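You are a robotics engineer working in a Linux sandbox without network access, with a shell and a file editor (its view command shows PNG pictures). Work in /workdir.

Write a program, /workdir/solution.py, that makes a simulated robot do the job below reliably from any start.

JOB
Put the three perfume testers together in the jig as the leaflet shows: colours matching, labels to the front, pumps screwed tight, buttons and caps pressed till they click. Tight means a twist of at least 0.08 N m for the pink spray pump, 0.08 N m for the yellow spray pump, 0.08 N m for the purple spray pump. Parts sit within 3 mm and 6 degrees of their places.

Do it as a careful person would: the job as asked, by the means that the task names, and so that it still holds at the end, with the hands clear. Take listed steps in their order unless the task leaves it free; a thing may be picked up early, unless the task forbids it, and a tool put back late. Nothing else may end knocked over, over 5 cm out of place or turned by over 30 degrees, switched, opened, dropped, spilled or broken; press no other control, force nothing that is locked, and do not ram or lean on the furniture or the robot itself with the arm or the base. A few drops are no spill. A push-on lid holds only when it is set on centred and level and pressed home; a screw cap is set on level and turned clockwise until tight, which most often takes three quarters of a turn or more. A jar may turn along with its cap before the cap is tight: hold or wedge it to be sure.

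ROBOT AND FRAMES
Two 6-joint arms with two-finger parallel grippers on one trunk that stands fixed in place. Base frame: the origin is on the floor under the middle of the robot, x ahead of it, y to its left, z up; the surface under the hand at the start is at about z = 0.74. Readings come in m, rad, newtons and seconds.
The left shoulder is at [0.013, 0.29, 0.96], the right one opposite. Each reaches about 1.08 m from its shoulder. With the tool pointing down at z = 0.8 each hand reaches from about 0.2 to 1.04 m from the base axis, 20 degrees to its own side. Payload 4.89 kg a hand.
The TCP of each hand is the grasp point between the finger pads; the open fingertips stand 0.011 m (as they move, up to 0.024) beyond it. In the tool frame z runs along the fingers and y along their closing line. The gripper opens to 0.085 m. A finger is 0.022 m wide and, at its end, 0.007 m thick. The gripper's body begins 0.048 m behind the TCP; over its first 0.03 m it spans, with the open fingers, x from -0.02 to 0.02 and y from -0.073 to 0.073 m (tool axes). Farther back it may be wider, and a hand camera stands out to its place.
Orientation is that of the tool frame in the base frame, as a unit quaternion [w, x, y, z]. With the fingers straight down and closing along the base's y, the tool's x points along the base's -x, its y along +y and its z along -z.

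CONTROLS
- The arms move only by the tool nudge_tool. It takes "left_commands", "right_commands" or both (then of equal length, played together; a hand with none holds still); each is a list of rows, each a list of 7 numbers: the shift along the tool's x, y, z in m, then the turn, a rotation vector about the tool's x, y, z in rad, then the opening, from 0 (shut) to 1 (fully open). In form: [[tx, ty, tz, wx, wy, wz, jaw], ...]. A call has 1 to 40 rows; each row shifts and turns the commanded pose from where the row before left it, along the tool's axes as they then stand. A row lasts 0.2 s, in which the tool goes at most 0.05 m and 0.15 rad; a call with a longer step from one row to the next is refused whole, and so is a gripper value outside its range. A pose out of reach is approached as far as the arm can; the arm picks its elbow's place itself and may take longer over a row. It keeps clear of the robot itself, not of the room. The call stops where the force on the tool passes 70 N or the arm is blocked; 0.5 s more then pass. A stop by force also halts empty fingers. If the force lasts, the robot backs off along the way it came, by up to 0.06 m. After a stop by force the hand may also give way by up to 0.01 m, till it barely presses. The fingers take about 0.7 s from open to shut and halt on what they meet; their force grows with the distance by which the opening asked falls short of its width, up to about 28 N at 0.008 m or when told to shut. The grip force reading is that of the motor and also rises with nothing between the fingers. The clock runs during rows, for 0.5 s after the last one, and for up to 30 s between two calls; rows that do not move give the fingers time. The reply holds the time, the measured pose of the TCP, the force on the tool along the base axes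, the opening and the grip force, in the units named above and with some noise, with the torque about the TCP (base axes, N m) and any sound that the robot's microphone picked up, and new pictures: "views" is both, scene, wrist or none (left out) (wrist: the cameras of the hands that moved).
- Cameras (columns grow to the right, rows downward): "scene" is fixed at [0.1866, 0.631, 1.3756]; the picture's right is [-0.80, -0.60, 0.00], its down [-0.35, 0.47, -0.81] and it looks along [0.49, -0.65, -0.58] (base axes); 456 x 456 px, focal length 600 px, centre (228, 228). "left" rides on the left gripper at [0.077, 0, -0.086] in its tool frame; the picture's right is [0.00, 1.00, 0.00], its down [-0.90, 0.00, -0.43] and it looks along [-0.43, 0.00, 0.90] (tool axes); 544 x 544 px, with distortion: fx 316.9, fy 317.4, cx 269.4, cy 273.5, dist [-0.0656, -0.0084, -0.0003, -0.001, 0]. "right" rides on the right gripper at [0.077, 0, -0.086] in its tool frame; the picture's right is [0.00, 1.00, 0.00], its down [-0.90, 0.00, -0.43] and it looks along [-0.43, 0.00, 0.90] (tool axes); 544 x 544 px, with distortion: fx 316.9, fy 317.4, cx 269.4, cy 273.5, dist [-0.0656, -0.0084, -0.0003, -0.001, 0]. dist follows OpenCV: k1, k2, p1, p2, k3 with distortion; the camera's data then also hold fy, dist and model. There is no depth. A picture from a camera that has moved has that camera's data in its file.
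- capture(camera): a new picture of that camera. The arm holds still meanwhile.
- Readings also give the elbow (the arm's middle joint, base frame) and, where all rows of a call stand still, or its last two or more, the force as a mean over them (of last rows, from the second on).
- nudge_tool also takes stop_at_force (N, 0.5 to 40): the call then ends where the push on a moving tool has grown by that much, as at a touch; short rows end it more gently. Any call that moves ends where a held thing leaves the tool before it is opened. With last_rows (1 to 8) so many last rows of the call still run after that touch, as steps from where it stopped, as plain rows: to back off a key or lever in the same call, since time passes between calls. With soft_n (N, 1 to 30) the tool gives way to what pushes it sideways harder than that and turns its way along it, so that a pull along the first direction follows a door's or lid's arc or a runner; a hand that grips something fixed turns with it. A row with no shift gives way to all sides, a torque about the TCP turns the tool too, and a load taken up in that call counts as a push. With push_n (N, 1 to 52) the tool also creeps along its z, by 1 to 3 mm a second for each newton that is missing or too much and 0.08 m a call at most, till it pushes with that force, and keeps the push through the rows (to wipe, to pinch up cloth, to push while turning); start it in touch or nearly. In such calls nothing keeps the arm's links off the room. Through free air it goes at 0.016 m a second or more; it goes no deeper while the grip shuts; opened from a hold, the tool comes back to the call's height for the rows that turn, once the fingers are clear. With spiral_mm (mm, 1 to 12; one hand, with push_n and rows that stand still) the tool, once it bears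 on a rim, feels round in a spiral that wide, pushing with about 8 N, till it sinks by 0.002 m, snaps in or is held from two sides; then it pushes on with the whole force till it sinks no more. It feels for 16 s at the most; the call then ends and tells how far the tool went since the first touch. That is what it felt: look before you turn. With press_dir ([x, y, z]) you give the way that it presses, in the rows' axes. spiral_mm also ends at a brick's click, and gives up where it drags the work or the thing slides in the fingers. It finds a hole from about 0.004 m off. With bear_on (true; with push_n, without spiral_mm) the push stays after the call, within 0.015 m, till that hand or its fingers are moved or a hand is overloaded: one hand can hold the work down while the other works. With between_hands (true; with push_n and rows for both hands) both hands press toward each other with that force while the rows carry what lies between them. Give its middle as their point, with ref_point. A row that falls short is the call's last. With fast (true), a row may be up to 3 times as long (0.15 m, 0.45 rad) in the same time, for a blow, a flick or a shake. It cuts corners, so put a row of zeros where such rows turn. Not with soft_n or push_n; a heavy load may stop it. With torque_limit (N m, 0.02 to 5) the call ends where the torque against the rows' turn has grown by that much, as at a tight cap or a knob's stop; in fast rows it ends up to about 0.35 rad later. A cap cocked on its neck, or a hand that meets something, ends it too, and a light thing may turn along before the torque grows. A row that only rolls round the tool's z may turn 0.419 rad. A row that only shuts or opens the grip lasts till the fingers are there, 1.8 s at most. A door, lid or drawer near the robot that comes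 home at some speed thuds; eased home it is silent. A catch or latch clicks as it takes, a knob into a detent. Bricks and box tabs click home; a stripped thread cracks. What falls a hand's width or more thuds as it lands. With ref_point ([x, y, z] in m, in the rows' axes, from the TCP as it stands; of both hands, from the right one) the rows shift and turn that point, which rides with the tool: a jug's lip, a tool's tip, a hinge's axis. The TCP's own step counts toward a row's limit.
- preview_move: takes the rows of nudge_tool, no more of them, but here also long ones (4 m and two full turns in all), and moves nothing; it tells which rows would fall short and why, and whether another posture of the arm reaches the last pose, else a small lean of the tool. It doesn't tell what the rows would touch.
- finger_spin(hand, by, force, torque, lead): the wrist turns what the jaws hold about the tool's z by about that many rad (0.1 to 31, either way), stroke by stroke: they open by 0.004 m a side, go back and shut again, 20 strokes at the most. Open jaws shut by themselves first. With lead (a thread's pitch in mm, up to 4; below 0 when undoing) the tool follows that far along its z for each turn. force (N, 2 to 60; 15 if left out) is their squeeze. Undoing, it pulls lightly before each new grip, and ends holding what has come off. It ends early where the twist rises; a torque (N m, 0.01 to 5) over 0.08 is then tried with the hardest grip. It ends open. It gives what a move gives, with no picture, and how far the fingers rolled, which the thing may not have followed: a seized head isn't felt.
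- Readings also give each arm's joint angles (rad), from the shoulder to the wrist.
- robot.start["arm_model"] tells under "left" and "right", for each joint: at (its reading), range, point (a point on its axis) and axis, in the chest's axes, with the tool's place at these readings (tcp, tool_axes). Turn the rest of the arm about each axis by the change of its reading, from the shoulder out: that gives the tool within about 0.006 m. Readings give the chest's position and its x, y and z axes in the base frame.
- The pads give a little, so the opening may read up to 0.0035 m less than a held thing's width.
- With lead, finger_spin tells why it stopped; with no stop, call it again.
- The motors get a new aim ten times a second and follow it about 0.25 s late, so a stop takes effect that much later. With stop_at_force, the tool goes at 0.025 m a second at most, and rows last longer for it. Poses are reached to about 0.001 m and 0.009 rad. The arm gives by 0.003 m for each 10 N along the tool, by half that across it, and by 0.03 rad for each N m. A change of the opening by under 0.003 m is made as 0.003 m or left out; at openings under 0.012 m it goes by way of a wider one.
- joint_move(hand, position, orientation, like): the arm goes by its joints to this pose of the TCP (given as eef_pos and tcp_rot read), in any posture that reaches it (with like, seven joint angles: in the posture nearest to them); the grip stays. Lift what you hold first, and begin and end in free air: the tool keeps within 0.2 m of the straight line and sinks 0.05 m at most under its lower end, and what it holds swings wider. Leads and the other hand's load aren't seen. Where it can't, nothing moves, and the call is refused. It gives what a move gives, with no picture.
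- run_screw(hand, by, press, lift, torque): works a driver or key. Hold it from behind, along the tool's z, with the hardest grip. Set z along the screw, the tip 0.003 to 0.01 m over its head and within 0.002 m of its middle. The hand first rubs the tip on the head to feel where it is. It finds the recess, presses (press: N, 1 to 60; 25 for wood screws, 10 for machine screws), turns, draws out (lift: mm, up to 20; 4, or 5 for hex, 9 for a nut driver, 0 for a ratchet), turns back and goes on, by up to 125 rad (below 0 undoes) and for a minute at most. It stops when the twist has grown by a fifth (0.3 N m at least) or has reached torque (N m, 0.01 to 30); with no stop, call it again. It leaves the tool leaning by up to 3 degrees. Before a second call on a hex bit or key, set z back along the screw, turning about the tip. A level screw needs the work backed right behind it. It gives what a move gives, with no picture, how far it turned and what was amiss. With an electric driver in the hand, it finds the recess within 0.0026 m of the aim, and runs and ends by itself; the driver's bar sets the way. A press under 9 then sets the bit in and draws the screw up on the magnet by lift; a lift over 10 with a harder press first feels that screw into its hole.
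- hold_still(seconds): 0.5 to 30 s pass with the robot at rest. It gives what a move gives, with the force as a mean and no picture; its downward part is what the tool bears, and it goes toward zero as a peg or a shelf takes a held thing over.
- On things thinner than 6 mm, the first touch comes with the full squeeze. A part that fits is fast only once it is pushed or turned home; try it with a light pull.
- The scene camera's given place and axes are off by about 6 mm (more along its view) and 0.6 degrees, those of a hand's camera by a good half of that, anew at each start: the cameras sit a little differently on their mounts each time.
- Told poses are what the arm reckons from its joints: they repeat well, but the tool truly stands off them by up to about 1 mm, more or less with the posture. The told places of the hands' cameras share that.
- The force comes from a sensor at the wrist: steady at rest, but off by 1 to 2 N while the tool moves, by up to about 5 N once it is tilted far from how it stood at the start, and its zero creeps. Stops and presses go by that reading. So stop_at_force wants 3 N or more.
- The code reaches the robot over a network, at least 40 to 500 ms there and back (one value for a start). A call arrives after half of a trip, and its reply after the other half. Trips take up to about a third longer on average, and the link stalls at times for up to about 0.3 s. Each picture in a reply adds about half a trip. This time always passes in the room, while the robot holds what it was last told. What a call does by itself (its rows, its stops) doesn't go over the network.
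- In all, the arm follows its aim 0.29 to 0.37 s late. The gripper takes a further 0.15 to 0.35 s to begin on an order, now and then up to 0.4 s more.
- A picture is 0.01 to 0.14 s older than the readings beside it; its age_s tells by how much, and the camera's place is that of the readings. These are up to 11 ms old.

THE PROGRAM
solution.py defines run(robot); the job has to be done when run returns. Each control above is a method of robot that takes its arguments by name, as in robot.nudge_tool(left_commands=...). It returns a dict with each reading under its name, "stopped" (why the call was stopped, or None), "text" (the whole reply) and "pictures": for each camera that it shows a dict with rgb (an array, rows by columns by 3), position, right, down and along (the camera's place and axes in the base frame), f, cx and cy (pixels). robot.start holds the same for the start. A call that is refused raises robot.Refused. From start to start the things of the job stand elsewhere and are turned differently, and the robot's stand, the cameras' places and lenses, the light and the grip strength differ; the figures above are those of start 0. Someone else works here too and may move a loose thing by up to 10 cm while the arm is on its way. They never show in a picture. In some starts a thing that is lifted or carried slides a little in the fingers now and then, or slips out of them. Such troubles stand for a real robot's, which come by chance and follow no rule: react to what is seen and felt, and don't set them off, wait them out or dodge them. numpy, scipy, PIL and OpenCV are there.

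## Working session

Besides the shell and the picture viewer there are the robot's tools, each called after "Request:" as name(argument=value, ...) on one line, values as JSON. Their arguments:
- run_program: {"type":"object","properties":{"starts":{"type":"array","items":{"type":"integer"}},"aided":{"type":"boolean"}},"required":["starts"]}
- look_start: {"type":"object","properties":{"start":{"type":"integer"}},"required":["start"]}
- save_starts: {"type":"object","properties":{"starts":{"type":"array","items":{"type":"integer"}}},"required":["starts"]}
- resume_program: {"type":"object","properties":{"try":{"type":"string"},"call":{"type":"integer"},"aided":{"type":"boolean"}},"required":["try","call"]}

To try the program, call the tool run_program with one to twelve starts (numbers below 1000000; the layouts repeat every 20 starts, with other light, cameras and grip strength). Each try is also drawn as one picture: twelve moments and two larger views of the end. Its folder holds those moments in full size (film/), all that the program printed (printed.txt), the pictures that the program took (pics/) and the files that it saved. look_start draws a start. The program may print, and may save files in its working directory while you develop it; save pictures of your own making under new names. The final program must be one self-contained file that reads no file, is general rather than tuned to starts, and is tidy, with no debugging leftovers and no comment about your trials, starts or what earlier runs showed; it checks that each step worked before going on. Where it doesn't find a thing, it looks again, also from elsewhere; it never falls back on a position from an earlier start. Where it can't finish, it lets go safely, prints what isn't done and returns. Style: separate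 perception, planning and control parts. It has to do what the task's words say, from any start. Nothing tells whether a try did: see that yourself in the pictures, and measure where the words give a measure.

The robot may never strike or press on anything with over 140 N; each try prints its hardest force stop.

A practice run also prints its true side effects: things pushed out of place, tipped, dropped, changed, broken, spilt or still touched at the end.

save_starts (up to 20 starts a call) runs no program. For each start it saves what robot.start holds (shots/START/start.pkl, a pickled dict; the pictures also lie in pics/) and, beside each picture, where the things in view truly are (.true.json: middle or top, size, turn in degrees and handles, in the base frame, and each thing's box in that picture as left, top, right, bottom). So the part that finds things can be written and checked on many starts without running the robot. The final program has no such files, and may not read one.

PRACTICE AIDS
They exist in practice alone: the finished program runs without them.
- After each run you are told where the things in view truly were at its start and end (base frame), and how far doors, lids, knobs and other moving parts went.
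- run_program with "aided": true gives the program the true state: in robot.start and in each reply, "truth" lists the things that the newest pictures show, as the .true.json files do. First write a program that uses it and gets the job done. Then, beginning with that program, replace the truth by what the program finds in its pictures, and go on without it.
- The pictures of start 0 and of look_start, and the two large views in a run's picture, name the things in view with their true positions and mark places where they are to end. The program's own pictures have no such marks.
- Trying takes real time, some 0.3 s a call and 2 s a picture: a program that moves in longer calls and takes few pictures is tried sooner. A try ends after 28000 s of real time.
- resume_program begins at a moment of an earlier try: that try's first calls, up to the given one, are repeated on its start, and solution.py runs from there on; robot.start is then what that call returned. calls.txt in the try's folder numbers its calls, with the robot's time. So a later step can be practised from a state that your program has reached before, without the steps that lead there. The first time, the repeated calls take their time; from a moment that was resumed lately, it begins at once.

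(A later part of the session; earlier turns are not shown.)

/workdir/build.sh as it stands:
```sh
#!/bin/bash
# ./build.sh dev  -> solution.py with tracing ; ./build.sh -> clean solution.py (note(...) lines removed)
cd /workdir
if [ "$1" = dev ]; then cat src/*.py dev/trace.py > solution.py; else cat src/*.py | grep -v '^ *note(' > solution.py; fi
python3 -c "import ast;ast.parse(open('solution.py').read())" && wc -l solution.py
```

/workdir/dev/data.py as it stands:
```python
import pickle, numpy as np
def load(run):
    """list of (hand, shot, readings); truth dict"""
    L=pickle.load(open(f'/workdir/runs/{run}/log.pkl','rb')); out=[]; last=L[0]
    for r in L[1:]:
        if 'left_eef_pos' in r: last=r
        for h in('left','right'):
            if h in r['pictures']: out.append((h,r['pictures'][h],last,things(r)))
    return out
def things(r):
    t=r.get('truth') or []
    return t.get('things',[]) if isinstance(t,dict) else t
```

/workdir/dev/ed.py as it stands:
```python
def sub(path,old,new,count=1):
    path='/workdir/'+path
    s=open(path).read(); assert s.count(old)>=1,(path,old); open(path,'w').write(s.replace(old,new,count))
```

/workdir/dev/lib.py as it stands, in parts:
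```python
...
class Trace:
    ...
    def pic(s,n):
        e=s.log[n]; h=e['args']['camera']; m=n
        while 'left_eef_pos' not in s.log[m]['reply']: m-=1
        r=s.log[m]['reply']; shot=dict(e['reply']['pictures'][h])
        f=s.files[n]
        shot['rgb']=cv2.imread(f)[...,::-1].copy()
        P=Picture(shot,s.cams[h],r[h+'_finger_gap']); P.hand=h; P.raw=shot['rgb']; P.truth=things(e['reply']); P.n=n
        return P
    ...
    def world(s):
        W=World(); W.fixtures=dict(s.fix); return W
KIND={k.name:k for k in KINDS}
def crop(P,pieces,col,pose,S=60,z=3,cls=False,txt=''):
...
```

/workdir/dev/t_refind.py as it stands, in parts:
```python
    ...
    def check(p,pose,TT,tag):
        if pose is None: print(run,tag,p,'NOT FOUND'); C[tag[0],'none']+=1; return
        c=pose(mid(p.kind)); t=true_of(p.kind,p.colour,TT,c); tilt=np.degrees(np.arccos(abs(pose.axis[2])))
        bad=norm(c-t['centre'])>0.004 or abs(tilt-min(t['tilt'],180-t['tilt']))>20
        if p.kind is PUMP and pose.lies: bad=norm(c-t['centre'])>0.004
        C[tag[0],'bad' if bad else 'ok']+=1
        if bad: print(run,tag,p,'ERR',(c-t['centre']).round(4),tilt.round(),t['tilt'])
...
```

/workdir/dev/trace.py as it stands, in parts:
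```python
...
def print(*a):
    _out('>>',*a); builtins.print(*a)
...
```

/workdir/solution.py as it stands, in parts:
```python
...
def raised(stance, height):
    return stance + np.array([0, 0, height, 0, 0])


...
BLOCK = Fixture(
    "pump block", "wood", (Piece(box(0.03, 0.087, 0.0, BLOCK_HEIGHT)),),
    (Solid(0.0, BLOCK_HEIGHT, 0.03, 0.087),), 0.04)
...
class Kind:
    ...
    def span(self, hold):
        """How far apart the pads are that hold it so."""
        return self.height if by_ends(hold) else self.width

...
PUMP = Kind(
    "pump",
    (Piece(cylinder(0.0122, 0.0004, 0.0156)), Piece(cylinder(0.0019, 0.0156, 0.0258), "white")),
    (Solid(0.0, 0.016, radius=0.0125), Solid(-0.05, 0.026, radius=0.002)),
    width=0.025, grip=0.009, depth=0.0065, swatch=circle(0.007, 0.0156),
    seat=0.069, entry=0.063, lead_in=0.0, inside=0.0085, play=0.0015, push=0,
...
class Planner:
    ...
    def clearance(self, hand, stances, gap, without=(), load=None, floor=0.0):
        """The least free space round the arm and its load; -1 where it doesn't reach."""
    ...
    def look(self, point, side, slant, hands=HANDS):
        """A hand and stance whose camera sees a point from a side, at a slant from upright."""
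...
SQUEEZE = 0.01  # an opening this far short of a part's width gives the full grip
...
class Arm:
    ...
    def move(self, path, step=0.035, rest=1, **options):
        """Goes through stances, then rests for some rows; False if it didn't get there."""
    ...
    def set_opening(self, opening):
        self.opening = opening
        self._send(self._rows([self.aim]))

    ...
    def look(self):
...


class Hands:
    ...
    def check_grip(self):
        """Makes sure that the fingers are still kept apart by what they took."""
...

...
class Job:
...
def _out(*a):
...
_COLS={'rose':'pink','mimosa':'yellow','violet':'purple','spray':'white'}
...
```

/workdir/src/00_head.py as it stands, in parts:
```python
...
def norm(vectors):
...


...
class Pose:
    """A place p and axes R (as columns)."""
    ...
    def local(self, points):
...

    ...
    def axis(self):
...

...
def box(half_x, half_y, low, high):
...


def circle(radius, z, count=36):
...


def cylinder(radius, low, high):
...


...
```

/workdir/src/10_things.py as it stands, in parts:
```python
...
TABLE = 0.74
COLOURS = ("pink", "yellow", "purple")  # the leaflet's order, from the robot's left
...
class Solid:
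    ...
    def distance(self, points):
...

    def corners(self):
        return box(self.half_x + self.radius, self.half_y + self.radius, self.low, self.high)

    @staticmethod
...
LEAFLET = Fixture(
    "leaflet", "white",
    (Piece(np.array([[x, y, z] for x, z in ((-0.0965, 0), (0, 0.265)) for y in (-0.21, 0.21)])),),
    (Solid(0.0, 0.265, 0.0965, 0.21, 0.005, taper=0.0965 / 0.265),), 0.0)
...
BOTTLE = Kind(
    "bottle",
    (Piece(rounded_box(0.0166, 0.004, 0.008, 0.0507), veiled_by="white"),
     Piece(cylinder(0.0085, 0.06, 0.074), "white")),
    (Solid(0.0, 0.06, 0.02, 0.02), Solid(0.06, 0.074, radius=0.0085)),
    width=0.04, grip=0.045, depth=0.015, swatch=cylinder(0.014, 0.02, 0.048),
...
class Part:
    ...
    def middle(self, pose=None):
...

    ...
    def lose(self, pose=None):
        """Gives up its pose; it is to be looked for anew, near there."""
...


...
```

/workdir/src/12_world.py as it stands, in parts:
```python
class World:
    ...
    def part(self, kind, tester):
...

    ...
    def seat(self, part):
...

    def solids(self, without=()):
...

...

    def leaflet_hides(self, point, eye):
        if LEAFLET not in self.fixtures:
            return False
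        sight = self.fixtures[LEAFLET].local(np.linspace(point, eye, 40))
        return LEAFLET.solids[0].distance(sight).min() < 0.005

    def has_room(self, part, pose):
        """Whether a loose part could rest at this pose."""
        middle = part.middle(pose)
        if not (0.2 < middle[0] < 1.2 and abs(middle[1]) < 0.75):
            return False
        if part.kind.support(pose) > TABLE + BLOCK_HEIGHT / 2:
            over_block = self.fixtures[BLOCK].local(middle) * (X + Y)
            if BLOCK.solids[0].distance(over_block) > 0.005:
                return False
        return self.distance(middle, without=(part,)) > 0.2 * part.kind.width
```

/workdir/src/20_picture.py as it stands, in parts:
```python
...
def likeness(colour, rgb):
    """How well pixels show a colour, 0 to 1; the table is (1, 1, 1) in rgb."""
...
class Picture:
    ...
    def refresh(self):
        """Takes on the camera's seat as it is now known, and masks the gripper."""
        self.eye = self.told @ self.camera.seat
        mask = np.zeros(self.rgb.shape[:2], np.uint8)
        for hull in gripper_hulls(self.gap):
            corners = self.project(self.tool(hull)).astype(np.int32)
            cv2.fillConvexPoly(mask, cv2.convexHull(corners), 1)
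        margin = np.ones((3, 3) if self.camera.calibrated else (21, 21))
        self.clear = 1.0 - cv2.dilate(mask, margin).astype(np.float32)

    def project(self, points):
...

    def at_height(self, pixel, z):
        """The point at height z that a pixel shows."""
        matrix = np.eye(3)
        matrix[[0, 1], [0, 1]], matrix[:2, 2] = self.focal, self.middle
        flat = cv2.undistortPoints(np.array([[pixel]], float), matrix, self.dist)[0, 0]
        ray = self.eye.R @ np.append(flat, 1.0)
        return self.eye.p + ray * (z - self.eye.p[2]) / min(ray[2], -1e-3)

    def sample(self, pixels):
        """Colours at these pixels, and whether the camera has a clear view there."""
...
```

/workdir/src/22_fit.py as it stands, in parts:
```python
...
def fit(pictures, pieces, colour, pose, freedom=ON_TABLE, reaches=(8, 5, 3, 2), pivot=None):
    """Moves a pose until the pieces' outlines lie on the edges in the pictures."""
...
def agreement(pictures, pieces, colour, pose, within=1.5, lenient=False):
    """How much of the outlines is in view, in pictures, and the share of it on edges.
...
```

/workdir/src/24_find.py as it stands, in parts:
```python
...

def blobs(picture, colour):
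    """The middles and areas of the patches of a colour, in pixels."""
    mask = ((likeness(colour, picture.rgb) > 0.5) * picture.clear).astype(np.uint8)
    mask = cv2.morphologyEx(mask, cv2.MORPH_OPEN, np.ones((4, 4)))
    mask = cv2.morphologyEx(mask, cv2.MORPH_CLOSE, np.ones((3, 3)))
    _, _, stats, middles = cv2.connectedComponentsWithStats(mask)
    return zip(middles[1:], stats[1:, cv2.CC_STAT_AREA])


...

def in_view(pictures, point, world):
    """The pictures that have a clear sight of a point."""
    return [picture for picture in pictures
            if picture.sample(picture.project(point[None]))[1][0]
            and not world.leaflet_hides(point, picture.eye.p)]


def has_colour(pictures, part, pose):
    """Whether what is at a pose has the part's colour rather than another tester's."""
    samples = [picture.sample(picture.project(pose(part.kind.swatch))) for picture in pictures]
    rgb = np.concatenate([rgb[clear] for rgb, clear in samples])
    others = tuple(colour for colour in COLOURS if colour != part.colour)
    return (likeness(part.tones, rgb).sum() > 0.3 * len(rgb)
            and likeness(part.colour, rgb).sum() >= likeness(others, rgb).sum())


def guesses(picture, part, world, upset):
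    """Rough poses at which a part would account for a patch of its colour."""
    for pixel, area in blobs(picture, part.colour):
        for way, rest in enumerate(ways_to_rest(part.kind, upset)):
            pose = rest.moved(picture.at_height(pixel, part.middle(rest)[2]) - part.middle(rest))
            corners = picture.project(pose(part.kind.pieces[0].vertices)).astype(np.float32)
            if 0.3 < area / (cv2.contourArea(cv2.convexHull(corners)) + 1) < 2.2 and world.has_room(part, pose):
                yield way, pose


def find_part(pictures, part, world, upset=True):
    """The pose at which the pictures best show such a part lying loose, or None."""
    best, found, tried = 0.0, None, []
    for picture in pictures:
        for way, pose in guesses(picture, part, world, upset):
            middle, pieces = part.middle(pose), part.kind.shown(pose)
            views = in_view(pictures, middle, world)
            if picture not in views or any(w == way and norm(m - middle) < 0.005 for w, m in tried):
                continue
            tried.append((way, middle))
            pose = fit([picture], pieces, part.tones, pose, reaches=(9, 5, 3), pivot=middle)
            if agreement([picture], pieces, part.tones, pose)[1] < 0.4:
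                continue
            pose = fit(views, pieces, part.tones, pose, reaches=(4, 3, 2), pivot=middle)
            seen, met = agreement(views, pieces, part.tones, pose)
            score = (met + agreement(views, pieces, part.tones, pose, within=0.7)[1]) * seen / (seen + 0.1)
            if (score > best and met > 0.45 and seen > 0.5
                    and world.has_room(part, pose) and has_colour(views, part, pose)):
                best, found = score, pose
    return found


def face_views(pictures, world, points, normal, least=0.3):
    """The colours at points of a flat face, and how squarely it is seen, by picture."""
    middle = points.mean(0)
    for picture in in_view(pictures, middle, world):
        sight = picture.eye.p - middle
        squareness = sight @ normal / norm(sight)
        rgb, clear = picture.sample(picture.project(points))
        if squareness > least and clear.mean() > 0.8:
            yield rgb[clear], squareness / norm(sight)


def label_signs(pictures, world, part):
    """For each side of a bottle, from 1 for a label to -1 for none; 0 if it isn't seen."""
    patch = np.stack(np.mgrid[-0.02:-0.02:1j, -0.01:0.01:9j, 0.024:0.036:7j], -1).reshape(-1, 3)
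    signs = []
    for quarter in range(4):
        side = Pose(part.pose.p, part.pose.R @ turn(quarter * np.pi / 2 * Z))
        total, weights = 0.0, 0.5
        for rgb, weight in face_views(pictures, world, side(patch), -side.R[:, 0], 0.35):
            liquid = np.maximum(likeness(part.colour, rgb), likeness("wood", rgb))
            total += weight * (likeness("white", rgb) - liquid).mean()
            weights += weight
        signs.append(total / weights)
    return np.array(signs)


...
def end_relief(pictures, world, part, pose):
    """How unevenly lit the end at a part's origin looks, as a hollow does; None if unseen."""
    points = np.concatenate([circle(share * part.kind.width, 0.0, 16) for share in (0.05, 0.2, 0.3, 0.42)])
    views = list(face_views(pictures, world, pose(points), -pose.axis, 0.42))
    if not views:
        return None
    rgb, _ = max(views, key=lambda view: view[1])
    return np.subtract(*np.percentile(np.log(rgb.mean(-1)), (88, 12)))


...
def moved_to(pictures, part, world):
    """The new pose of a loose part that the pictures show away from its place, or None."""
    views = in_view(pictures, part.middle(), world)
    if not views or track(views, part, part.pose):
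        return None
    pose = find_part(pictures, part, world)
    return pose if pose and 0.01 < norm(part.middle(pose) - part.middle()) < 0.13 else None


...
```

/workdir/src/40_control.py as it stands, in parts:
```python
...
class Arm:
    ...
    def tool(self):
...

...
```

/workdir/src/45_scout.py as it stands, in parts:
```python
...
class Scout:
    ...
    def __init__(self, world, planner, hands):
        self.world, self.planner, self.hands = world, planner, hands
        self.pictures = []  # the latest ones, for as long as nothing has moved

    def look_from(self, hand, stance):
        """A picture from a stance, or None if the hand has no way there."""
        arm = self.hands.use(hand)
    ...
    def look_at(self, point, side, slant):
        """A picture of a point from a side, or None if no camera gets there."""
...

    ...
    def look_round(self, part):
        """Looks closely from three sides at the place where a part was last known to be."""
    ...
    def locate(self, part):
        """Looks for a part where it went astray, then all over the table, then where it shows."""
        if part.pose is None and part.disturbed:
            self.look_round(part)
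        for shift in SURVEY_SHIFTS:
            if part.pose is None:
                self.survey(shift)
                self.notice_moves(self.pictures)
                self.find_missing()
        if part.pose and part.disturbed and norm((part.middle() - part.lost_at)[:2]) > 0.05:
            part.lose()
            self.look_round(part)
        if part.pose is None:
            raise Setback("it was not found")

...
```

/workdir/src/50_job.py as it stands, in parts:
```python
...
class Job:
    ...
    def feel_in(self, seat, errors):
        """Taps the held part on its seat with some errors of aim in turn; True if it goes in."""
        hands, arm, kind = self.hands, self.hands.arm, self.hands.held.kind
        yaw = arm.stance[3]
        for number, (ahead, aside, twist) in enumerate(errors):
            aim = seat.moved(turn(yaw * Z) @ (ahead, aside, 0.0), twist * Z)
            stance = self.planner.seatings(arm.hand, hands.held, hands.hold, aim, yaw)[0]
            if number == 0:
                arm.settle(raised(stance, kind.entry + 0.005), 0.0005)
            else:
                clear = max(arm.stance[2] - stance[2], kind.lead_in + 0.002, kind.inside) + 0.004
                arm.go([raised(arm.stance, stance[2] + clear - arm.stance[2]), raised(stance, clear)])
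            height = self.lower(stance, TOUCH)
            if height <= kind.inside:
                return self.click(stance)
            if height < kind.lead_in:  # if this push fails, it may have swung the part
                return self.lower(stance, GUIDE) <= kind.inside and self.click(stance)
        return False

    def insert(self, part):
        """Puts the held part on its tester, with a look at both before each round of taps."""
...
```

```bash
cd /workdir && cat > /tmp/e.py <<'E'
import sys; sys.path.insert(0,'dev')
from ed import sub
sub('src/10_things.py','''        return box(self.half_x + self.radius, self.half_y + self.radius, self.low, self.high)
''','''        points = box(self.half_x + self.radius, self.half_y + self.radius, self.low, self.high)
        return points - np.sign(points) * X * self.taper * points[:, 2:]
''')
sub('src/12_world.py','''    def leaflet_hides(self, point, eye):
        if LEAFLET not in self.fixtures:
            return False
        sight = self.fixtures[LEAFLET].local(np.linspace(point, eye, 40))
        return LEAFLET.solids[0].distance(sight).min() < 0.005
''','''    def look_alikes(self, part):
        """The solids of the other things that show a part's colour; every part shows some white."""
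        unlike = [fixture for fixture in self.fixtures if fixture.colour != part.colour]
        unlike += [other for other in self.parts if part.colour not in (other.colour, "white")]
        return self.solids(without=[part] + unlike)
''')
sub('src/24_find.py','''def blobs(picture, colour):
    """The middles and areas of the patches of a colour, in pixels."""
    mask = ((likeness(colour, picture.rgb) > 0.5) * picture.clear).astype(np.uint8)
''','''def blobs(picture, part, world):
    """The middles and areas, in pixels, of patches of a part's colour that aren't other things."""
    mask = ((likeness(part.colour, picture.rgb) > 0.5) * picture.clear).astype(np.uint8)
    for solid, pose in world.look_alikes(part):
        cv2.fillConvexPoly(mask, picture.silhouette(pose(solid.corners())), 0)
''')
sub('src/24_find.py',"blobs(picture, part.colour):","blobs(picture, part, world):")
sub('src/24_find.py','''def in_view(pictures, point, world):
    """The pictures that have a clear sight of a point."""
    return [picture for picture in pictures
            if picture.sample(picture.project(point[None]))[1][0]
            and not world.leaflet_hides(point, picture.eye.p)]
''','''def in_view(pictures, point, part, world):
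    """The pictures in which neither the gripper nor another thing hides a point of a part."""
    sights = np.linspace(point, np.reshape([picture.eye.p for picture in pictures], (-1, 3)), 80)
    free = world.distance(sights, without=(part,)).min(0) > 0
    return [picture for picture, is_free in zip(pictures, free)
            if is_free and picture.sample(picture.project(point[None]))[1][0]]
''')
sub('src/24_find.py','''            views = in_view(pictures, middle, world)
            if picture not in views or any(w == way and norm(m - middle) < 0.005 for w, m in tried):
                continue
''','''            if any(w == way and norm(m - middle) < 0.005 for w, m in tried):
                continue
            views = in_view(pictures, middle, part, world)
            if picture not in views:
                continue
''')
sub('src/24_find.py',"def face_views(pictures, world, points, normal, least=0.3):","def face_views(pictures, world, part, points, normal, least):")
sub('src/24_find.py',"for picture in in_view(pictures, middle, world):","for picture in in_view(pictures, middle, part, world):")
sub('src/24_find.py',"face_views(pictures, world, side(patch)","face_views(pictures, world, part, side(patch)")
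sub('src/24_find.py',"face_views(pictures, world, pose(points)","face_views(pictures, world, part, pose(points)")
sub('src/24_find.py',"in_view(pictures, part.middle(), world)","in_view(pictures, part.middle(), part, world)")
sub('src/20_picture.py','''            corners = self.project(self.tool(hull)).astype(np.int32)
            cv2.fillConvexPoly(mask, cv2.convexHull(corners), 1)
''','''            cv2.fillConvexPoly(mask, self.silhouette(self.tool(hull)), 1)
''')
sub('src/20_picture.py','''    def at_height(self''','''    def silhouette(self, vertices):
        return cv2.convexHull(self.project(vertices).astype(np.int32))

    def at_height(self''')
sub('src/24_find.py','''            corners = picture.project(pose(part.kind.pieces[0].vertices)).astype(np.float32)
            if 0.3 < area / (cv2.contourArea(cv2.convexHull(corners)) + 1) < 2.2 and world.has_room(part, pose):
''','''            expected = cv2.contourArea(picture.silhouette(pose(part.kind.pieces[0].vertices)))
            if 0.3 < area / (expected + 1) < 2.2 and world.has_room(part, pose):
''')
sub('src/50_job.py',"            if height <= kind.inside:\n                return self.click","            if height <= kind.inside or arm.clicked:\n                return self.click")
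sub('dev/t_refind.py',"np.arccos(abs(pose.axis[2]))","np.arccos(min(abs(pose.axis[2]),1))")
E
python3 /tmp/e.py
(python3 -u dev/t_refind.py r '015_start29' '015_start3[01]' > /tmp/b1.txt 2>&1 & python3 -u dev/t_refind.py r '015_start3[234]' > /tmp/b2.txt 2>&1; wait); cat /tmp/b1.txt /tmp/b2.txt
(python3 -u dev/t_refind.py s '012*' > /tmp/b1.txt 2>&1 & python3 -u dev/t_refind.py s '014*' > /tmp/b2.txt 2>&1; wait); cat /tmp/b1.txt /tmp/b2.txt
```

```text
{('survey', 'ok'): 36, ('label', 'none'): 5, ('label', 'ok'): 4, ('re', 'ok'): 32} 13
015_start33 ('re', 506) button of the yellow tester NOT FOUND
015_start33 ('re', 569) button of the yellow tester NOT FOUND
015_start33 ('re', 578) button of the yellow tester NOT FOUND
015_start33 ('re', 646) button of the yellow tester NOT FOUND
015_start33 ('re', 714) button of the yellow tester NOT FOUND
015_start33 ('re', 782) button of the yellow tester ERR [-0.3441  0.1909  0.0005] 90.0 0
015_start33 ('re', 793) button of the yellow tester ERR [-0.0019  0.0007 -0.001 ] 0.0 90
015_start33 ('re', 802) button of the yellow tester ERR [-0.0016  0.0011 -0.001 ] 0.0 90
015_start33 ('re', 865) button of the yellow tester NOT FOUND
015_start33 ('re', 874) button of the yellow tester NOT FOUND
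{('survey', 'ok'): 36, ('label', 'none'): 5, ('label', 'ok'): 4, ('re', 'ok'): 32, ('re', 'none'): 7, ('re', 'bad'): 3} 15
{('survey', 'ok'): 144, ('label', 'none'): 14, ('label', 'ok'): 22} 29
{('survey', 'ok'): 96, ('label', 'ok'): 19, ('label', 'none'): 5} 21
```

```bash
cd /workdir && cat > /tmp/a.py <<'E'
exec(open('dev/lib.py').read())
T=Trace('015_start33'); W=T.world(); sv=[T.pic(n) for n in T.shots[:8]]
for p in W.parts: p.pose=find_part(sv,p,W,False)
for p in W.parts[:7]: p.pose=W.seat(p); p.fitted=True
b=W.parts[7]; b.pose=None
S=[n for n in T.shots if 506<n<=569]; print(S)
for a in (0,8,16):
    P=[T.pic(n) for n in S[a:a+8]]
    if P: q=find_part(P,b,W,True); print(a,q and (b.middle(q),q.axis))
S=[n for n in T.shots if 714<n<=782]; P=[T.pic(n) for n in S[-3:]]; q=find_part(P,b,W,True); print(q and (b.middle(q),q.axis))
ims=[]
for p in P:
    im=p.raw[...,::-1].copy(); u=p.project(b.middle(q)); cv2.circle(im,tuple(int(x) for x in u),15,(0,0,255),1); ims.append(im)
cv2.imwrite('v/a.png',np.hstack(ims))
E
python3 /tmp/a.py; grep -A8 "DROPPED bottle of the purple" runs/015_start30/out.txt | cut -c1-150
```

```text
[509, 512, 515, 518, 523, 526, 529, 532, 537, 540, 543, 546, 551, 554, 557, 560, 563, 566, 569]
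0 (array([ 0.6819, -0.0169,  0.7475]), array([0.3635, 0.9316, 0.    ]))
8 (array([ 0.6815, -0.017 ,  0.7475]), array([0.4189, 0.908 , 0.    ]))
16 None
(array([0.2106, 0.1349, 0.7475]), array([ 0.9982, -0.0592,  0.    ]))
[183 275s] DROPPED bottle of the purple tester 0.004 [([0.979, 0.308, 0.777], 0, -82.0)]
[183 275s] >> bottle of the purple tester: it slipped from the fingers
[183 275s] refound purple bottle None
[209 305s] label purple bottle [0.     0.     0.     0.6841] True
[209 305s] grasp purple bottle left [ 0.9761  0.3062  0.7928  0.1234 -0.44  ] 0.06 True
[214 314s] hover purple bottle err [-0.5 -0.3  0. ] tilt 0/0 dyaw -1
[216 315s] hover purple bottle err [-0.6 -0.2  0. ] tilt 0/0 dyaw -2
[220 321s] >> bottle of the purple tester: it is not where it was
[220 321s] refound purple bottle None
```

View /workdir/v/a.png

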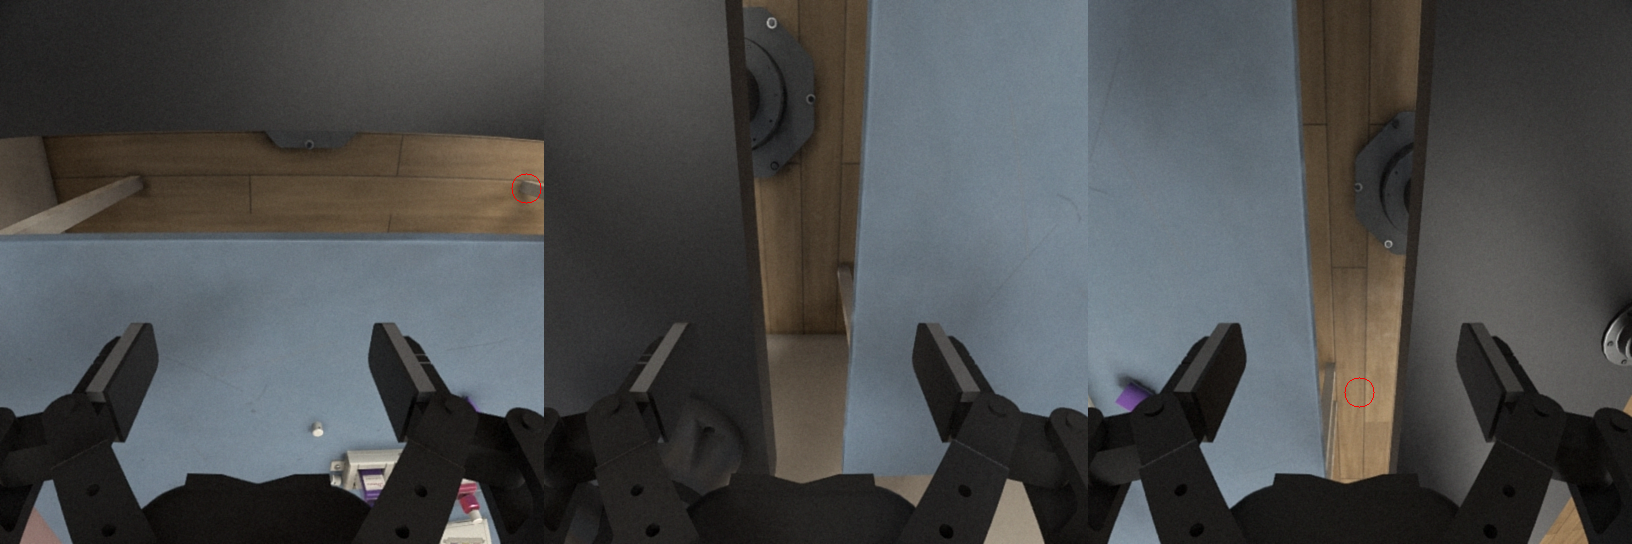

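```bash
cd /workdir && cat > /tmp/e.py <<'E'
import sys; sys.path.insert(0,'dev')
from ed import sub
sub('src/12_world.py',"0.2 < middle[0] < 1.2","0.27 < middle[0] < 1.2")
sub('src/45_scout.py','''        self.pictures = []
        for side in (np.pi, np.pi / 2, -np.pi / 2):
            self.look_at(np.r_[part.lost_at[:2], TABLE + 0.08], side, 0.25)
''','''        self.pictures, place = [], np.r_[part.lost_at[:2], TABLE + 0.08]
        for side in (np.pi, np.pi / 2, -np.pi / 2):
            if not self.look_at(place, side, 0.25):
                self.look_at(place, np.pi - np.sin(side), 0.7)
''')
sub('src/45_scout.py','''        if part.pose is None and part.disturbed:
            self.look_round(part)
''','''        if part.disturbed:
            if part.pose:
                part.lose()
            self.look_round(part)
''')
E
python3 /tmp/e.py; cat > /tmp/a.py <<'E'
exec(open('dev/lib.py').read())
T=Trace('015_start30'); W=T.world(); b=W.part(BOTTLE,'purple')
nt=[n for n in T.notes if n[0]==216][0]; b.pose=Pose(*nt[4]); ims=[]
for n in (216,220):
    P=T.pic(n); q=fit([P],b.kind.pieces,b.tones,b.pose,pivot=b.middle())
    print([t for t in P.truth if 'violet' in t['name']],(q.p-b.pose.p)*1000,agreement([P],b.kind.pieces,b.tones,q,2,True),has_colour([P],b,q))
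    ims+=[crop(P,b.kind.pieces,b.tones,b.pose,S=90,z=2),crop(P,b.kind.pieces,b.tones,q,S=90,z=2),crop(P,b.kind.pieces,b.tones,q,S=90,z=2,cls=True)]
cv2.imwrite('v/a.png',np.vstack([np.hstack(ims[:3]),np.hstack(ims[3:])]))
E
python3 /tmp/a.py;  sed -n '/\[220 321s\] refound/,+10p' runs/015_start30/out.txt | cut -c1-150
```

```text
[{'name': 'violet tester bottle', 'centre': [0.979, 0.308, 0.777], 'size': [0.04, 0.04, 0.074], 'yaw': -82.0, 'tilt': 0, 'foot_top_z': [0.74, 0.814]}] [0.002  0.0013 0.    ] (np.float64(1.0), np.float64(0.8762376237623762)) True
[{'name': 'violet tester bottle', 'centre': [0.979, 0.308, 0.777], 'size': [0.04, 0.04, 0.074], 'yaw': -82.0, 'tilt': 0, 'foot_top_z': [0.74, 0.814]}] [-0.2498 -0.0273  0.    ] (np.float64(0.9180327868852459), np.float64(0.6711160038530343)) False
[220 321s] refound purple bottle None
[247 353s] label purple bottle [0.6913 0.     0.     0.    ] True
[247 353s] grasp purple bottle left [0.9786 0.3094 0.7928 1.7597 0.44  ] 0.06 True
[252 361s] hover purple bottle err [-0.3 -0.1  0. ] tilt 0/0 dyaw -0
[254 363s] hover purple bottle err [-0.3 -0.3  0. ] tilt 0/0 dyaw -0
[258 368s] last purple bottle err [-0.3 -0.4  0. ] tilt 0/0 dyaw -1
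[260 370s] shut purple bottle [[-20.    0.1  49.7] 25.4 err [-0.3 -0.4 -0.3] tilt 0/0 dyaw -1]
[262 373s] held purple bottle [[-20.    0.1  49.7] 25.4 err [-0.3 -0.3 -0.6] tilt 0/0 dyaw -1] False
[265 378s] held purple bottle [[-20.    0.1  49.7] 25.4 err [-0.1 -0.5 -0.2] tilt 0/0 dyaw -1] False
[265 378s] sight purple bottle [0. 0. 0.]
[270 385s] touch purple bottle -0.0002 False
```

View /workdir/v/a.png

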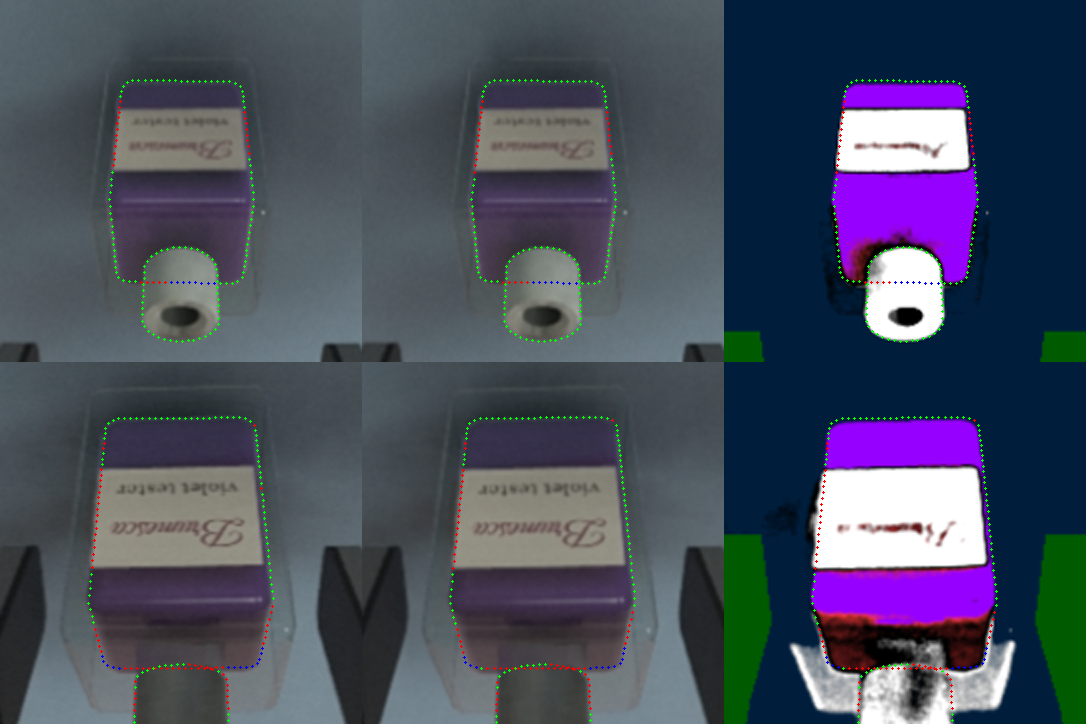

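```bash
cd /workdir && cat > dev/t_colour.py <<'E'
exec(open('dev/lib.py').read())
import collections
SW={'old':BOTTLE.swatch,'new':np.r_[cylinder(0.014,0.011,0.024),cylinder(0.014,0.036,0.046)]}
R=collections.defaultdict(list)
for run in sorted(os.path.basename(d) for pre in sys.argv[1:] for d in glob.glob(f'runs/{pre}')):
    T=Trace(run); W=T.world()
    for nt in T.notes:
        if nt[1] in('hover','last','done') and nt[0] in T.files:
            p=W.part(KIND[nt[2]],nt[3]); pose=Pose(*nt[4]); P=T.pic(nt[0])
            for nm,sw in (SW.items() if p.kind is BOTTLE else [('',p.kind.swatch)]):
                rgb,cl=P.sample(P.project(pose(sw))); rgb=rgb[cl]
                if not len(rgb): continue
                oth=tuple(c for c in COLOURS if c!=p.colour)
                R[p.kind.name,p.colour,nm].append((likeness(p.tones,rgb).mean(),(likeness(p.colour,rgb)-likeness(oth,rgb)).mean(),run,nt[0],nt[1]))
for k,v in sorted(R.items()):
    a=sorted(v)[:3]; b=sorted(v,key=lambda x:x[1])[:3]
    print(k,len(v),'share',[(round(float(x[0]),2),x[4]) for x in a],'margin',[(round(float(x[1]),2),x[4]) for x in b])
E
python3 dev/t_colour.py '012*' '014*' '015*'
```

```text
('bottle', 'pink', 'new') 118 share [(0.61, 'hover'), (0.61, 'hover'), (0.62, 'hover')] margin [(0.61, 'hover'), (0.61, 'hover'), (0.62, 'hover')]
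('bottle', 'pink', 'old') 118 share [(0.59, 'done'), (0.63, 'last'), (0.63, 'last')] margin [(0.59, 'done'), (0.63, 'last'), (0.63, 'last')]
('bottle', 'purple', 'new') 122 share [(0.34, 'hover'), (0.35, 'last'), (0.35, 'hover')] margin [(0.29, 'hover'), (0.3, 'hover'), (0.33, 'last')]
('bottle', 'purple', 'old') 122 share [(0.44, 'hover'), (0.44, 'hover'), (0.51, 'last')] margin [(0.41, 'hover'), (0.41, 'hover'), (0.46, 'last')]
('bottle', 'yellow', 'new') 116 share [(0.62, 'hover'), (0.62, 'hover'), (0.69, 'hover')] margin [(0.2, 'last'), (0.21, 'last'), (0.26, 'last')]
('bottle', 'yellow', 'old') 116 share [(0.68, 'hover'), (0.69, 'hover'), (0.72, 'hover')] margin [(0.28, 'last'), (0.32, 'last'), (0.32, 'last')]
('button', 'white', '') 338 share [(0.85, 'last'), (0.86, 'last'), (0.9, 'last')] margin [(0.85, 'last'), (0.86, 'last'), (0.9, 'last')]
('cap', 'pink', '') 93 share [(0.97, 'last'), (0.98, 'last'), (0.98, 'hover')] margin [(0.97, 'last'), (0.98, 'last'), (0.98, 'hover')]
('cap', 'purple', '') 101 share [(0.86, 'done'), (0.87, 'hover'), (0.87, 'hover')] margin [(0.84, 'done'), (0.84, 'done'), (0.87, 'hover')]
('cap', 'yellow', '') 92 share [(0.97, 'last'), (0.97, 'last'), (0.97, 'last')] margin [(0.88, 'last'), (0.9, 'last'), (0.9, 'last')]
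('pump', 'pink', '') 108 share [(0.91, 'last'), (0.91, 'last'), (0.91, 'last')] margin [(0.91, 'last'), (0.91, 'last'), (0.91, 'last')]
('pump', 'purple', '') 105 share [(0.89, 'hover'), (0.89, 'hover'), (0.89, 'last')] margin [(0.86, 'last'), (0.86, 'hover'), (0.87, 'last')]
('pump', 'yellow', '') 111 share [(0.88, 'last'), (0.88, 'last'), (0.88, 'last')] margin [(0.88, 'last'), (0.88, 'last'), (0.88, 'last')]
```

```bash
cd /workdir && cat >> /tmp/a.py <<'E'
for sw in (BOTTLE.swatch,np.r_[cylinder(0.014,0.011,0.024),cylinder(0.014,0.036,0.046)],np.r_[BOTTLE.swatch,cylinder(0.014,0.011,0.04)]):
    rgb,cl=P.sample(P.project(q(sw))); rgb=rgb[cl]; print([round(float(likeness(c,rgb).mean()),2) for c in (b.tones,'purple','pink','yellow','white')])
E
python3 /tmp/a.py
```

```text
[{'name': 'violet tester bottle', 'centre': [0.979, 0.308, 0.777], 'size': [0.04, 0.04, 0.074], 'yaw': -82.0, 'tilt': 0, 'foot_top_z': [0.74, 0.814]}] [0.002  0.0013 0.    ] (np.float64(1.0), np.float64(0.8762376237623762)) True
[{'name': 'violet tester bottle', 'centre': [0.979, 0.308, 0.777], 'size': [0.04, 0.04, 0.074], 'yaw': -82.0, 'tilt': 0, 'foot_top_z': [0.74, 0.814]}] [-0.2498 -0.0273  0.    ] (np.float64(0.9180327868852459), np.float64(0.6711160038530343)) False
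[0.27, 0.21, 0.05, 0.0, 0.49]
[0.38, 0.35, 0.03, 0.0, 0.51]
[0.4, 0.36, 0.04, 0.0, 0.47]
```

```bash
cd /workdir && sed -i 's/> 0.3 \* len(rgb)/> 0.18 * len(rgb)/' src/24_find.py && (python3 -u dev/t_refind.py r '015_start29' '015_start3[0124]' > /tmp/b1.txt 2>&1 & python3 -u dev/t_refind.py s '01[24]*' > /tmp/b2.txt 2>&1; wait); cat /tmp/b1.txt /tmp/b2.txt
cat > dev/x_slip2.py <<'E'

# deliberate drops of pumps beside their holes
_pick=Job.pick; _R={}
def _pick_drop(self,part,grasp):
    rng=_R.setdefault('rng',np.random.default_rng(int(abs(self.hands.arm.reply['left_eef_pos'][0])*1e5)))
    _pick(self,part,grasp)
    if part in _R or part.kind is not PUMP: return
    _R[part]=1; hands=self.hands; arm=hands.arm; span=part.kind.span(hands.hold)
    for _ in range(20):
        a=rng.uniform(0,6.28); d=rng.choice([0.006,0.012,0.025,0.045]); st=arm.stance+[d*np.cos(a),d*np.sin(a),0.0,0,0]
        if self.planner.clearance(arm.hand,st[None],span+0.02,(part,))[0]>0.005: break
    arm.move(st); arm.set_opening(span+0.012); arm.move(raised(st,0.03)); arm.set_opening(span-SQUEEZE)
    arm.look(); T=[t for t in _S['truth'] if t['name'].endswith(part.kind.name) and _COLS.get(t['name'].split()[0],t['name'].split()[0])==part.colour]
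    _out('DROPPED',part,d,[(t['centre'],t['tilt'],t['yaw'],self.world.fixtures[BLOCK].local(np.array(t['centre'])).round(3)) for t in T])
    hands.check_grip()
Job.pick=_pick_drop
_fit=Job.fit_part
def _fit_part(self,part):
    if part.kind in (BOTTLE,PUMP):
        try: _fit(self,part)
        except Setback as e: print('FAILED',e)
Job.fit_part=_fit_part
ATTEMPTS=5
E
./build.sh dev; cat dev/x_slip2.py >> solution.py
```

```text
{('survey', 'ok'): 60, ('label', 'none'): 9, ('label', 'ok'): 6, ('re', 'ok'): 54} 24
{('survey', 'ok'): 240, ('label', 'none'): 19, ('label', 'ok'): 41} 54
1800 solution.py
```

Request:
run_program(starts=[35,36,37,38,39], aided=true)

```text
start 35: the program ran to its end; ended at 676 s after 355 calls; force stops 0; side effects: none; picture: runs/016_start35/film.png
truly, at the start (base frame, m): rose tester bottle middle [0.679, 0.246, 0.777], turned -118.0 degrees; mimosa tester bottle middle [0.498, 0.139, 0.777], turned 56.0 degrees; violet tester bottle middle [0.472, 0.397, 0.777], turned -32.0 degrees; pink spray pump middle [0.703, -0.042, 0.79], turned -97.0 degrees; spray button middle [0.527, -0.146, 0.747], turned -52.0 degrees; pink tester cap middle [0.474, 0.273, 0.76], turned -71.0 degrees; yellow spray pump middle [0.695, -0.099, 0.79], turned -97.0 degrees; spray button middle [0.577, -0.141, 0.747], turned -78.0 degrees; yellow tester cap middle [0.587, 0.506, 0.756], turned 26.0 degrees; purple spray pump middle [0.711, 0.016, 0.79], turned -97.0 degrees; spray button middle [0.595, -0.096, 0.747], turned 42.0 degrees; purple tester cap middle [0.685, 0.324, 0.76], turned -86.0 degrees; pump block middle [0.703, -0.042, 0.771], turned -97.0 degrees; leaflet middle [0.905, -0.003, 0.873], turned -92.0 degrees
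truly, at the end (base frame, m): rose tester bottle middle [0.6, 0.17, 0.785], turned -89.0 degrees; mimosa tester bottle middle [0.6, 0.1, 0.785], turned -89.0 degrees; violet tester bottle middle [0.6, 0.03, 0.785], turned -89.0 degrees; spray button middle [0.527, -0.146, 0.747], turned -52.0 degrees; pink tester cap middle [0.474, 0.273, 0.76], turned -71.0 degrees; yellow spray pump middle [0.6, 0.1, 0.797], turned 20.0 degrees; spray button middle [0.577, -0.141, 0.747], turned -78.0 degrees; yellow tester cap middle [0.587, 0.506, 0.756], turned 26.0 degrees; purple spray pump middle [0.6, 0.03, 0.797], turned -27.0 degrees; spray button middle [0.595, -0.096, 0.747], turned 42.0 degrees; purple tester cap middle [0.685, 0.324, 0.76], turned -86.0 degrees
pump of the pink tester: it slipped from the fingers
pump of the pink tester: no grasp reaches it
pump of the pink tester: no grasp reaches it
pump of the pink tester: no grasp reaches it
pump of the pink tester: no grasp reaches it
FAILED the pump of the pink tester could not be fitted
pump of the yellow tester: it slipped from the fingers
pump of the purple tester: it slipped from the fingers
Not done: pump of the pink tester, button of the pink tester, button of the yellow tester, button of the purple tester, cap of the pink tester, cap of the yellow tester, cap of the purple tester

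start 36: the program ran to its end; ended at 748 s after 365 calls; force stops 0; side effects: none; picture: runs/016_start36/film.png
truly, at the start (base frame, m): rose tester bottle middle [0.827, 0.306, 0.777], turned 65.0 degrees; mimosa tester bottle middle [0.792, 0.129, 0.777], turned -95.0 degrees; violet tester bottle middle [0.708, 0.384, 0.777], turned -159.0 degrees; pink spray pump middle [0.747, -0.167, 0.79], turned -85.0 degrees; spray button middle [0.698, -0.035, 0.747], turned -8.0 degrees; pink tester cap middle [0.619, 0.353, 0.76], turned -88.0 degrees; yellow spray pump middle [0.752, -0.225, 0.79], turned -85.0 degrees; spray button middle [0.747, -0.017, 0.747], turned -84.0 degrees; yellow tester cap middle [0.516, 0.474, 0.756], turned 9.0 degrees; purple spray pump middle [0.742, -0.11, 0.79], turned -85.0 degrees; spray button middle [0.621, -0.222, 0.747], turned -68.0 degrees; purple tester cap middle [0.727, 0.293, 0.756], turned -34.0 degrees; pump block middle [0.747, -0.167, 0.771], turned -85.0 degrees
truly, at the end (base frame, m): rose tester bottle middle [0.65, 0.17, 0.785], turned -89.0 degrees; mimosa tester bottle middle [0.65, 0.1, 0.785], turned -89.0 degrees; violet tester bottle middle [0.65, 0.03, 0.785], turned -89.0 degrees; pink spray pump middle [0.65, 0.17, 0.797], turned -146.0 degrees; spray button middle [0.698, -0.035, 0.747], turned -8.0 degrees; pink tester cap middle [0.619, 0.353, 0.76], turned -88.0 degrees; spray button middle [0.747, -0.017, 0.747], turned -84.0 degrees; yellow tester cap middle [0.516, 0.474, 0.756], turned 9.0 degrees; spray button middle [0.621, -0.222, 0.747], turned -68.0 degrees; purple tester cap middle [0.727, 0.293, 0.756], turned -34.0 degrees
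pump of the pink tester: it slipped from the fingers
pump of the yellow tester: it slipped from the fingers
pump of the purple tester: it slipped from the fingers
Not done: button of the pink tester, button of the yellow tester, button of the purple tester, cap of the pink tester, cap of the yellow tester, cap of the purple tester

start 37: the program ran to its end; ended at 783 s after 445 calls; force stops 0; side effects: none; picture: runs/016_start37/film.png
truly, at the start (base frame, m): rose tester bottle middle [0.487, 0.212, 0.777], turned 148.0 degrees; mimosa tester bottle middle [0.742, 0.371, 0.777], turned -62.0 degrees; violet tester bottle middle [0.729, 0.115, 0.777], turned -104.0 degrees; pink spray pump middle [0.7, -0.134, 0.79], turned -120.0 degrees; spray button middle [0.455, -0.089, 0.747], turned -110.0 degrees; pink tester cap middle [0.662, 0.267, 0.76], turned -60.0 degrees; yellow spray pump middle [0.671, -0.184, 0.79], turned -120.0 degrees; spray button middle [0.568, -0.127, 0.747], turned 101.0 degrees; yellow tester cap middle [0.665, 0.381, 0.756], turned 64.0 degrees; purple spray pump middle [0.729, -0.083, 0.79], turned -120.0 degrees; spray button middle [0.502, -0.221, 0.747], turned -116.0 degrees; purple tester cap middle [0.604, 0.286, 0.76], turned -99.0 degrees; pump block middle [0.7, -0.134, 0.771], turned -120.0 degrees; leaflet middle [0.929, 0.075, 0.873], turned -84.0 degrees
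truly, at the end (base frame, m): rose tester bottle middle [0.6, 0.12, 0.785], turned -89.0 degrees; mimosa tester bottle middle [0.6, 0.05, 0.785], turned -89.0 degrees; violet tester bottle middle [0.6, -0.02, 0.785], turned -89.0 degrees; pink spray pump middle [0.6, 0.12, 0.797], turned 50.0 degrees; spray button middle [0.455, -0.089, 0.747], turned -110.0 degrees; pink tester cap middle [0.662, 0.267, 0.76], turned -60.0 degrees; yellow spray pump middle [0.6, 0.05, 0.797], turned 51.0 degrees; spray button middle [0.568, -0.127, 0.747], turned 101.0 degrees; yellow tester cap middle [0.665, 0.381, 0.756], turned 64.0 degrees; purple spray pump middle [0.6, -0.02, 0.797], turned -10.0 degrees; spray button middle [0.502, -0.221, 0.747], turned -116.0 degrees; purple tester cap middle [0.604, 0.286, 0.76], turned -99.0 degrees
pump of the pink tester: it slipped from the fingers
pump of the yellow tester: it slipped from the fingers
pump of the purple tester: it slipped from the fingers
Not done: button of the pink tester, button of the yellow tester, button of the purple tester, cap of the pink tester, cap of the yellow tester, cap of the purple tester

start 38: the program ran to its end; ended at 1097 s after 614 calls; force stops 0; side effects: none; picture: runs/016_start38/film.png
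truly, at the start (base frame, m): rose tester bottle middle [0.667, 0.364, 0.777], turned 100.0 degrees; mimosa tester bottle middle [0.702, 0.059, 0.777], turned 176.0 degrees; violet tester bottle middle [0.713, 0.178, 0.777], turned 30.0 degrees; pink spray pump middle [0.681, -0.298, 0.79], turned -83.0 degrees; spray button middle [0.677, -0.145, 0.747], turned -55.0 degrees; pink tester cap middle [0.503, 0.142, 0.76], turned -72.0 degrees; yellow spray pump middle [0.688, -0.356, 0.79], turned -83.0 degrees; spray button middle [0.576, -0.263, 0.747], turned -69.0 degrees; yellow tester cap middle [0.458, 0.222, 0.76], turned -115.0 degrees; purple spray pump middle [0.674, -0.241, 0.79], turned -83.0 degrees; spray button middle [0.496, -0.299, 0.747], turned -96.0 degrees; purple tester cap middle [0.468, 0.082, 0.76], turned -97.0 degrees; pump block middle [0.681, -0.298, 0.771], turned -83.0 degrees
truly, at the end (base frame, m): rose tester bottle middle [0.6, 0.07, 0.785], turned -89.0 degrees; mimosa tester bottle middle [0.6, 0.0, 0.785], turned -89.0 degrees; violet tester bottle middle [0.6, -0.07, 0.785], turned -90.0 degrees; pink spray pump middle [0.6, 0.07, 0.797], turned -44.0 degrees; spray button middle [0.677, -0.145, 0.747], turned -55.0 degrees; pink tester cap middle [0.503, 0.142, 0.76], turned -72.0 degrees; yellow spray pump middle [0.6, 0.0, 0.797], turned 36.0 degrees; spray button middle [0.55, -0.264, 0.747], turned -25.0 degrees; yellow tester cap middle [0.458, 0.222, 0.76], turned -115.0 degrees; purple spray pump middle [0.758, -0.286, 0.769], turned -100.0 degrees; spray button middle [0.496, -0.299, 0.747], turned -96.0 degrees; purple tester cap middle [0.468, 0.082, 0.76], turned -97.0 degrees; pump block middle [0.681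, -0.298, 0.771], turned -83.0 degrees
bottle of the yellow tester: it is not where it was
pump of the pink tester: it slipped from the fingers
pump of the yellow tester: it slipped from the fingers
pump of the purple tester: it slipped from the fingers
pump of the purple tester: it was not found
pump of the purple tester: it is not where it was
pump of the purple tester: it is not where it was
pump of the purple tester: it is not where it was
FAILED the pump of the purple tester could not be fitted
Not done: pump of the purple tester, button of the pink tester, button of the yellow tester, button of the purple tester, cap of the pink tester, cap of the yellow tester, cap of the purple tester

start 39: the program ran to its end; ended at 757 s after 423 calls; force stops 0; side effects: none; picture: runs/016_start39/film.png
truly, at the start (base frame, m): rose tester bottle middle [0.417, 0.319, 0.777], turned 111.0 degrees; mimosa tester bottle middle [0.691, -0.103, 0.777], turned 173.0 degrees; violet tester bottle middle [0.78, 0.362, 0.777], turned -72.0 degrees; pink spray pump middle [0.71, -0.259, 0.79], turned -78.0 degrees; spray button middle [0.524, -0.094, 0.747], turned 84.0 degrees; pink tester cap middle [0.673, 0.292, 0.76], turned -119.0 degrees; yellow spray pump middle [0.722, -0.316, 0.79], turned -78.0 degrees; spray button middle [0.56, -0.145, 0.747], turned -109.0 degrees; yellow tester cap middle [0.487, 0.333, 0.756], turned -47.0 degrees; purple spray pump middle [0.698, -0.202, 0.79], turned -78.0 degrees; spray button middle [0.496, -0.249, 0.747], turned -45.0 degrees; purple tester cap middle [0.484, 0.19, 0.76], turned -95.0 degrees; pump block middle [0.71, -0.259, 0.771], turned -78.0 degrees; leaflet middle [0.883, 0.088, 0.873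], turned -102.0 degrees
truly, at the end (base frame, m): rose tester bottle middle [0.6, 0.07, 0.785], turned -89.0 degrees; mimosa tester bottle middle [0.6, 0.0, 0.785], turned -89.0 degrees; violet tester bottle middle [0.6, -0.07, 0.785], turned -89.0 degrees; pink spray pump middle [0.6, 0.07, 0.797], turned 111.0 degrees; spray button middle [0.524, -0.094, 0.747], turned 84.0 degrees; pink tester cap middle [0.673, 0.292, 0.76], turned -119.0 degrees; yellow spray pump middle [0.6, 0.0, 0.797], turned -70.0 degrees; spray button middle [0.56, -0.145, 0.747], turned -109.0 degrees; yellow tester cap middle [0.487, 0.333, 0.756], turned -47.0 degrees; purple spray pump middle [0.6, -0.07, 0.797], turned 156.0 degrees; spray button middle [0.496, -0.249, 0.747], turned -45.0 degrees; purple tester cap middle [0.484, 0.19, 0.76], turned -95.0 degrees; pump block middle [0.71, -0.259, 0.771], turned -78.0 degrees
bottle of the pink tester: it is not where it was
pump of the pink tester: it slipped from the fingers
pump of the yellow tester: it slipped from the fingers
pump of the purple tester: it slipped from the fingers
Not done: button of the pink tester, button of the yellow tester, button of the purple tester, cap of the pink tester, cap of the yellow tester, cap of the purple tester
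```

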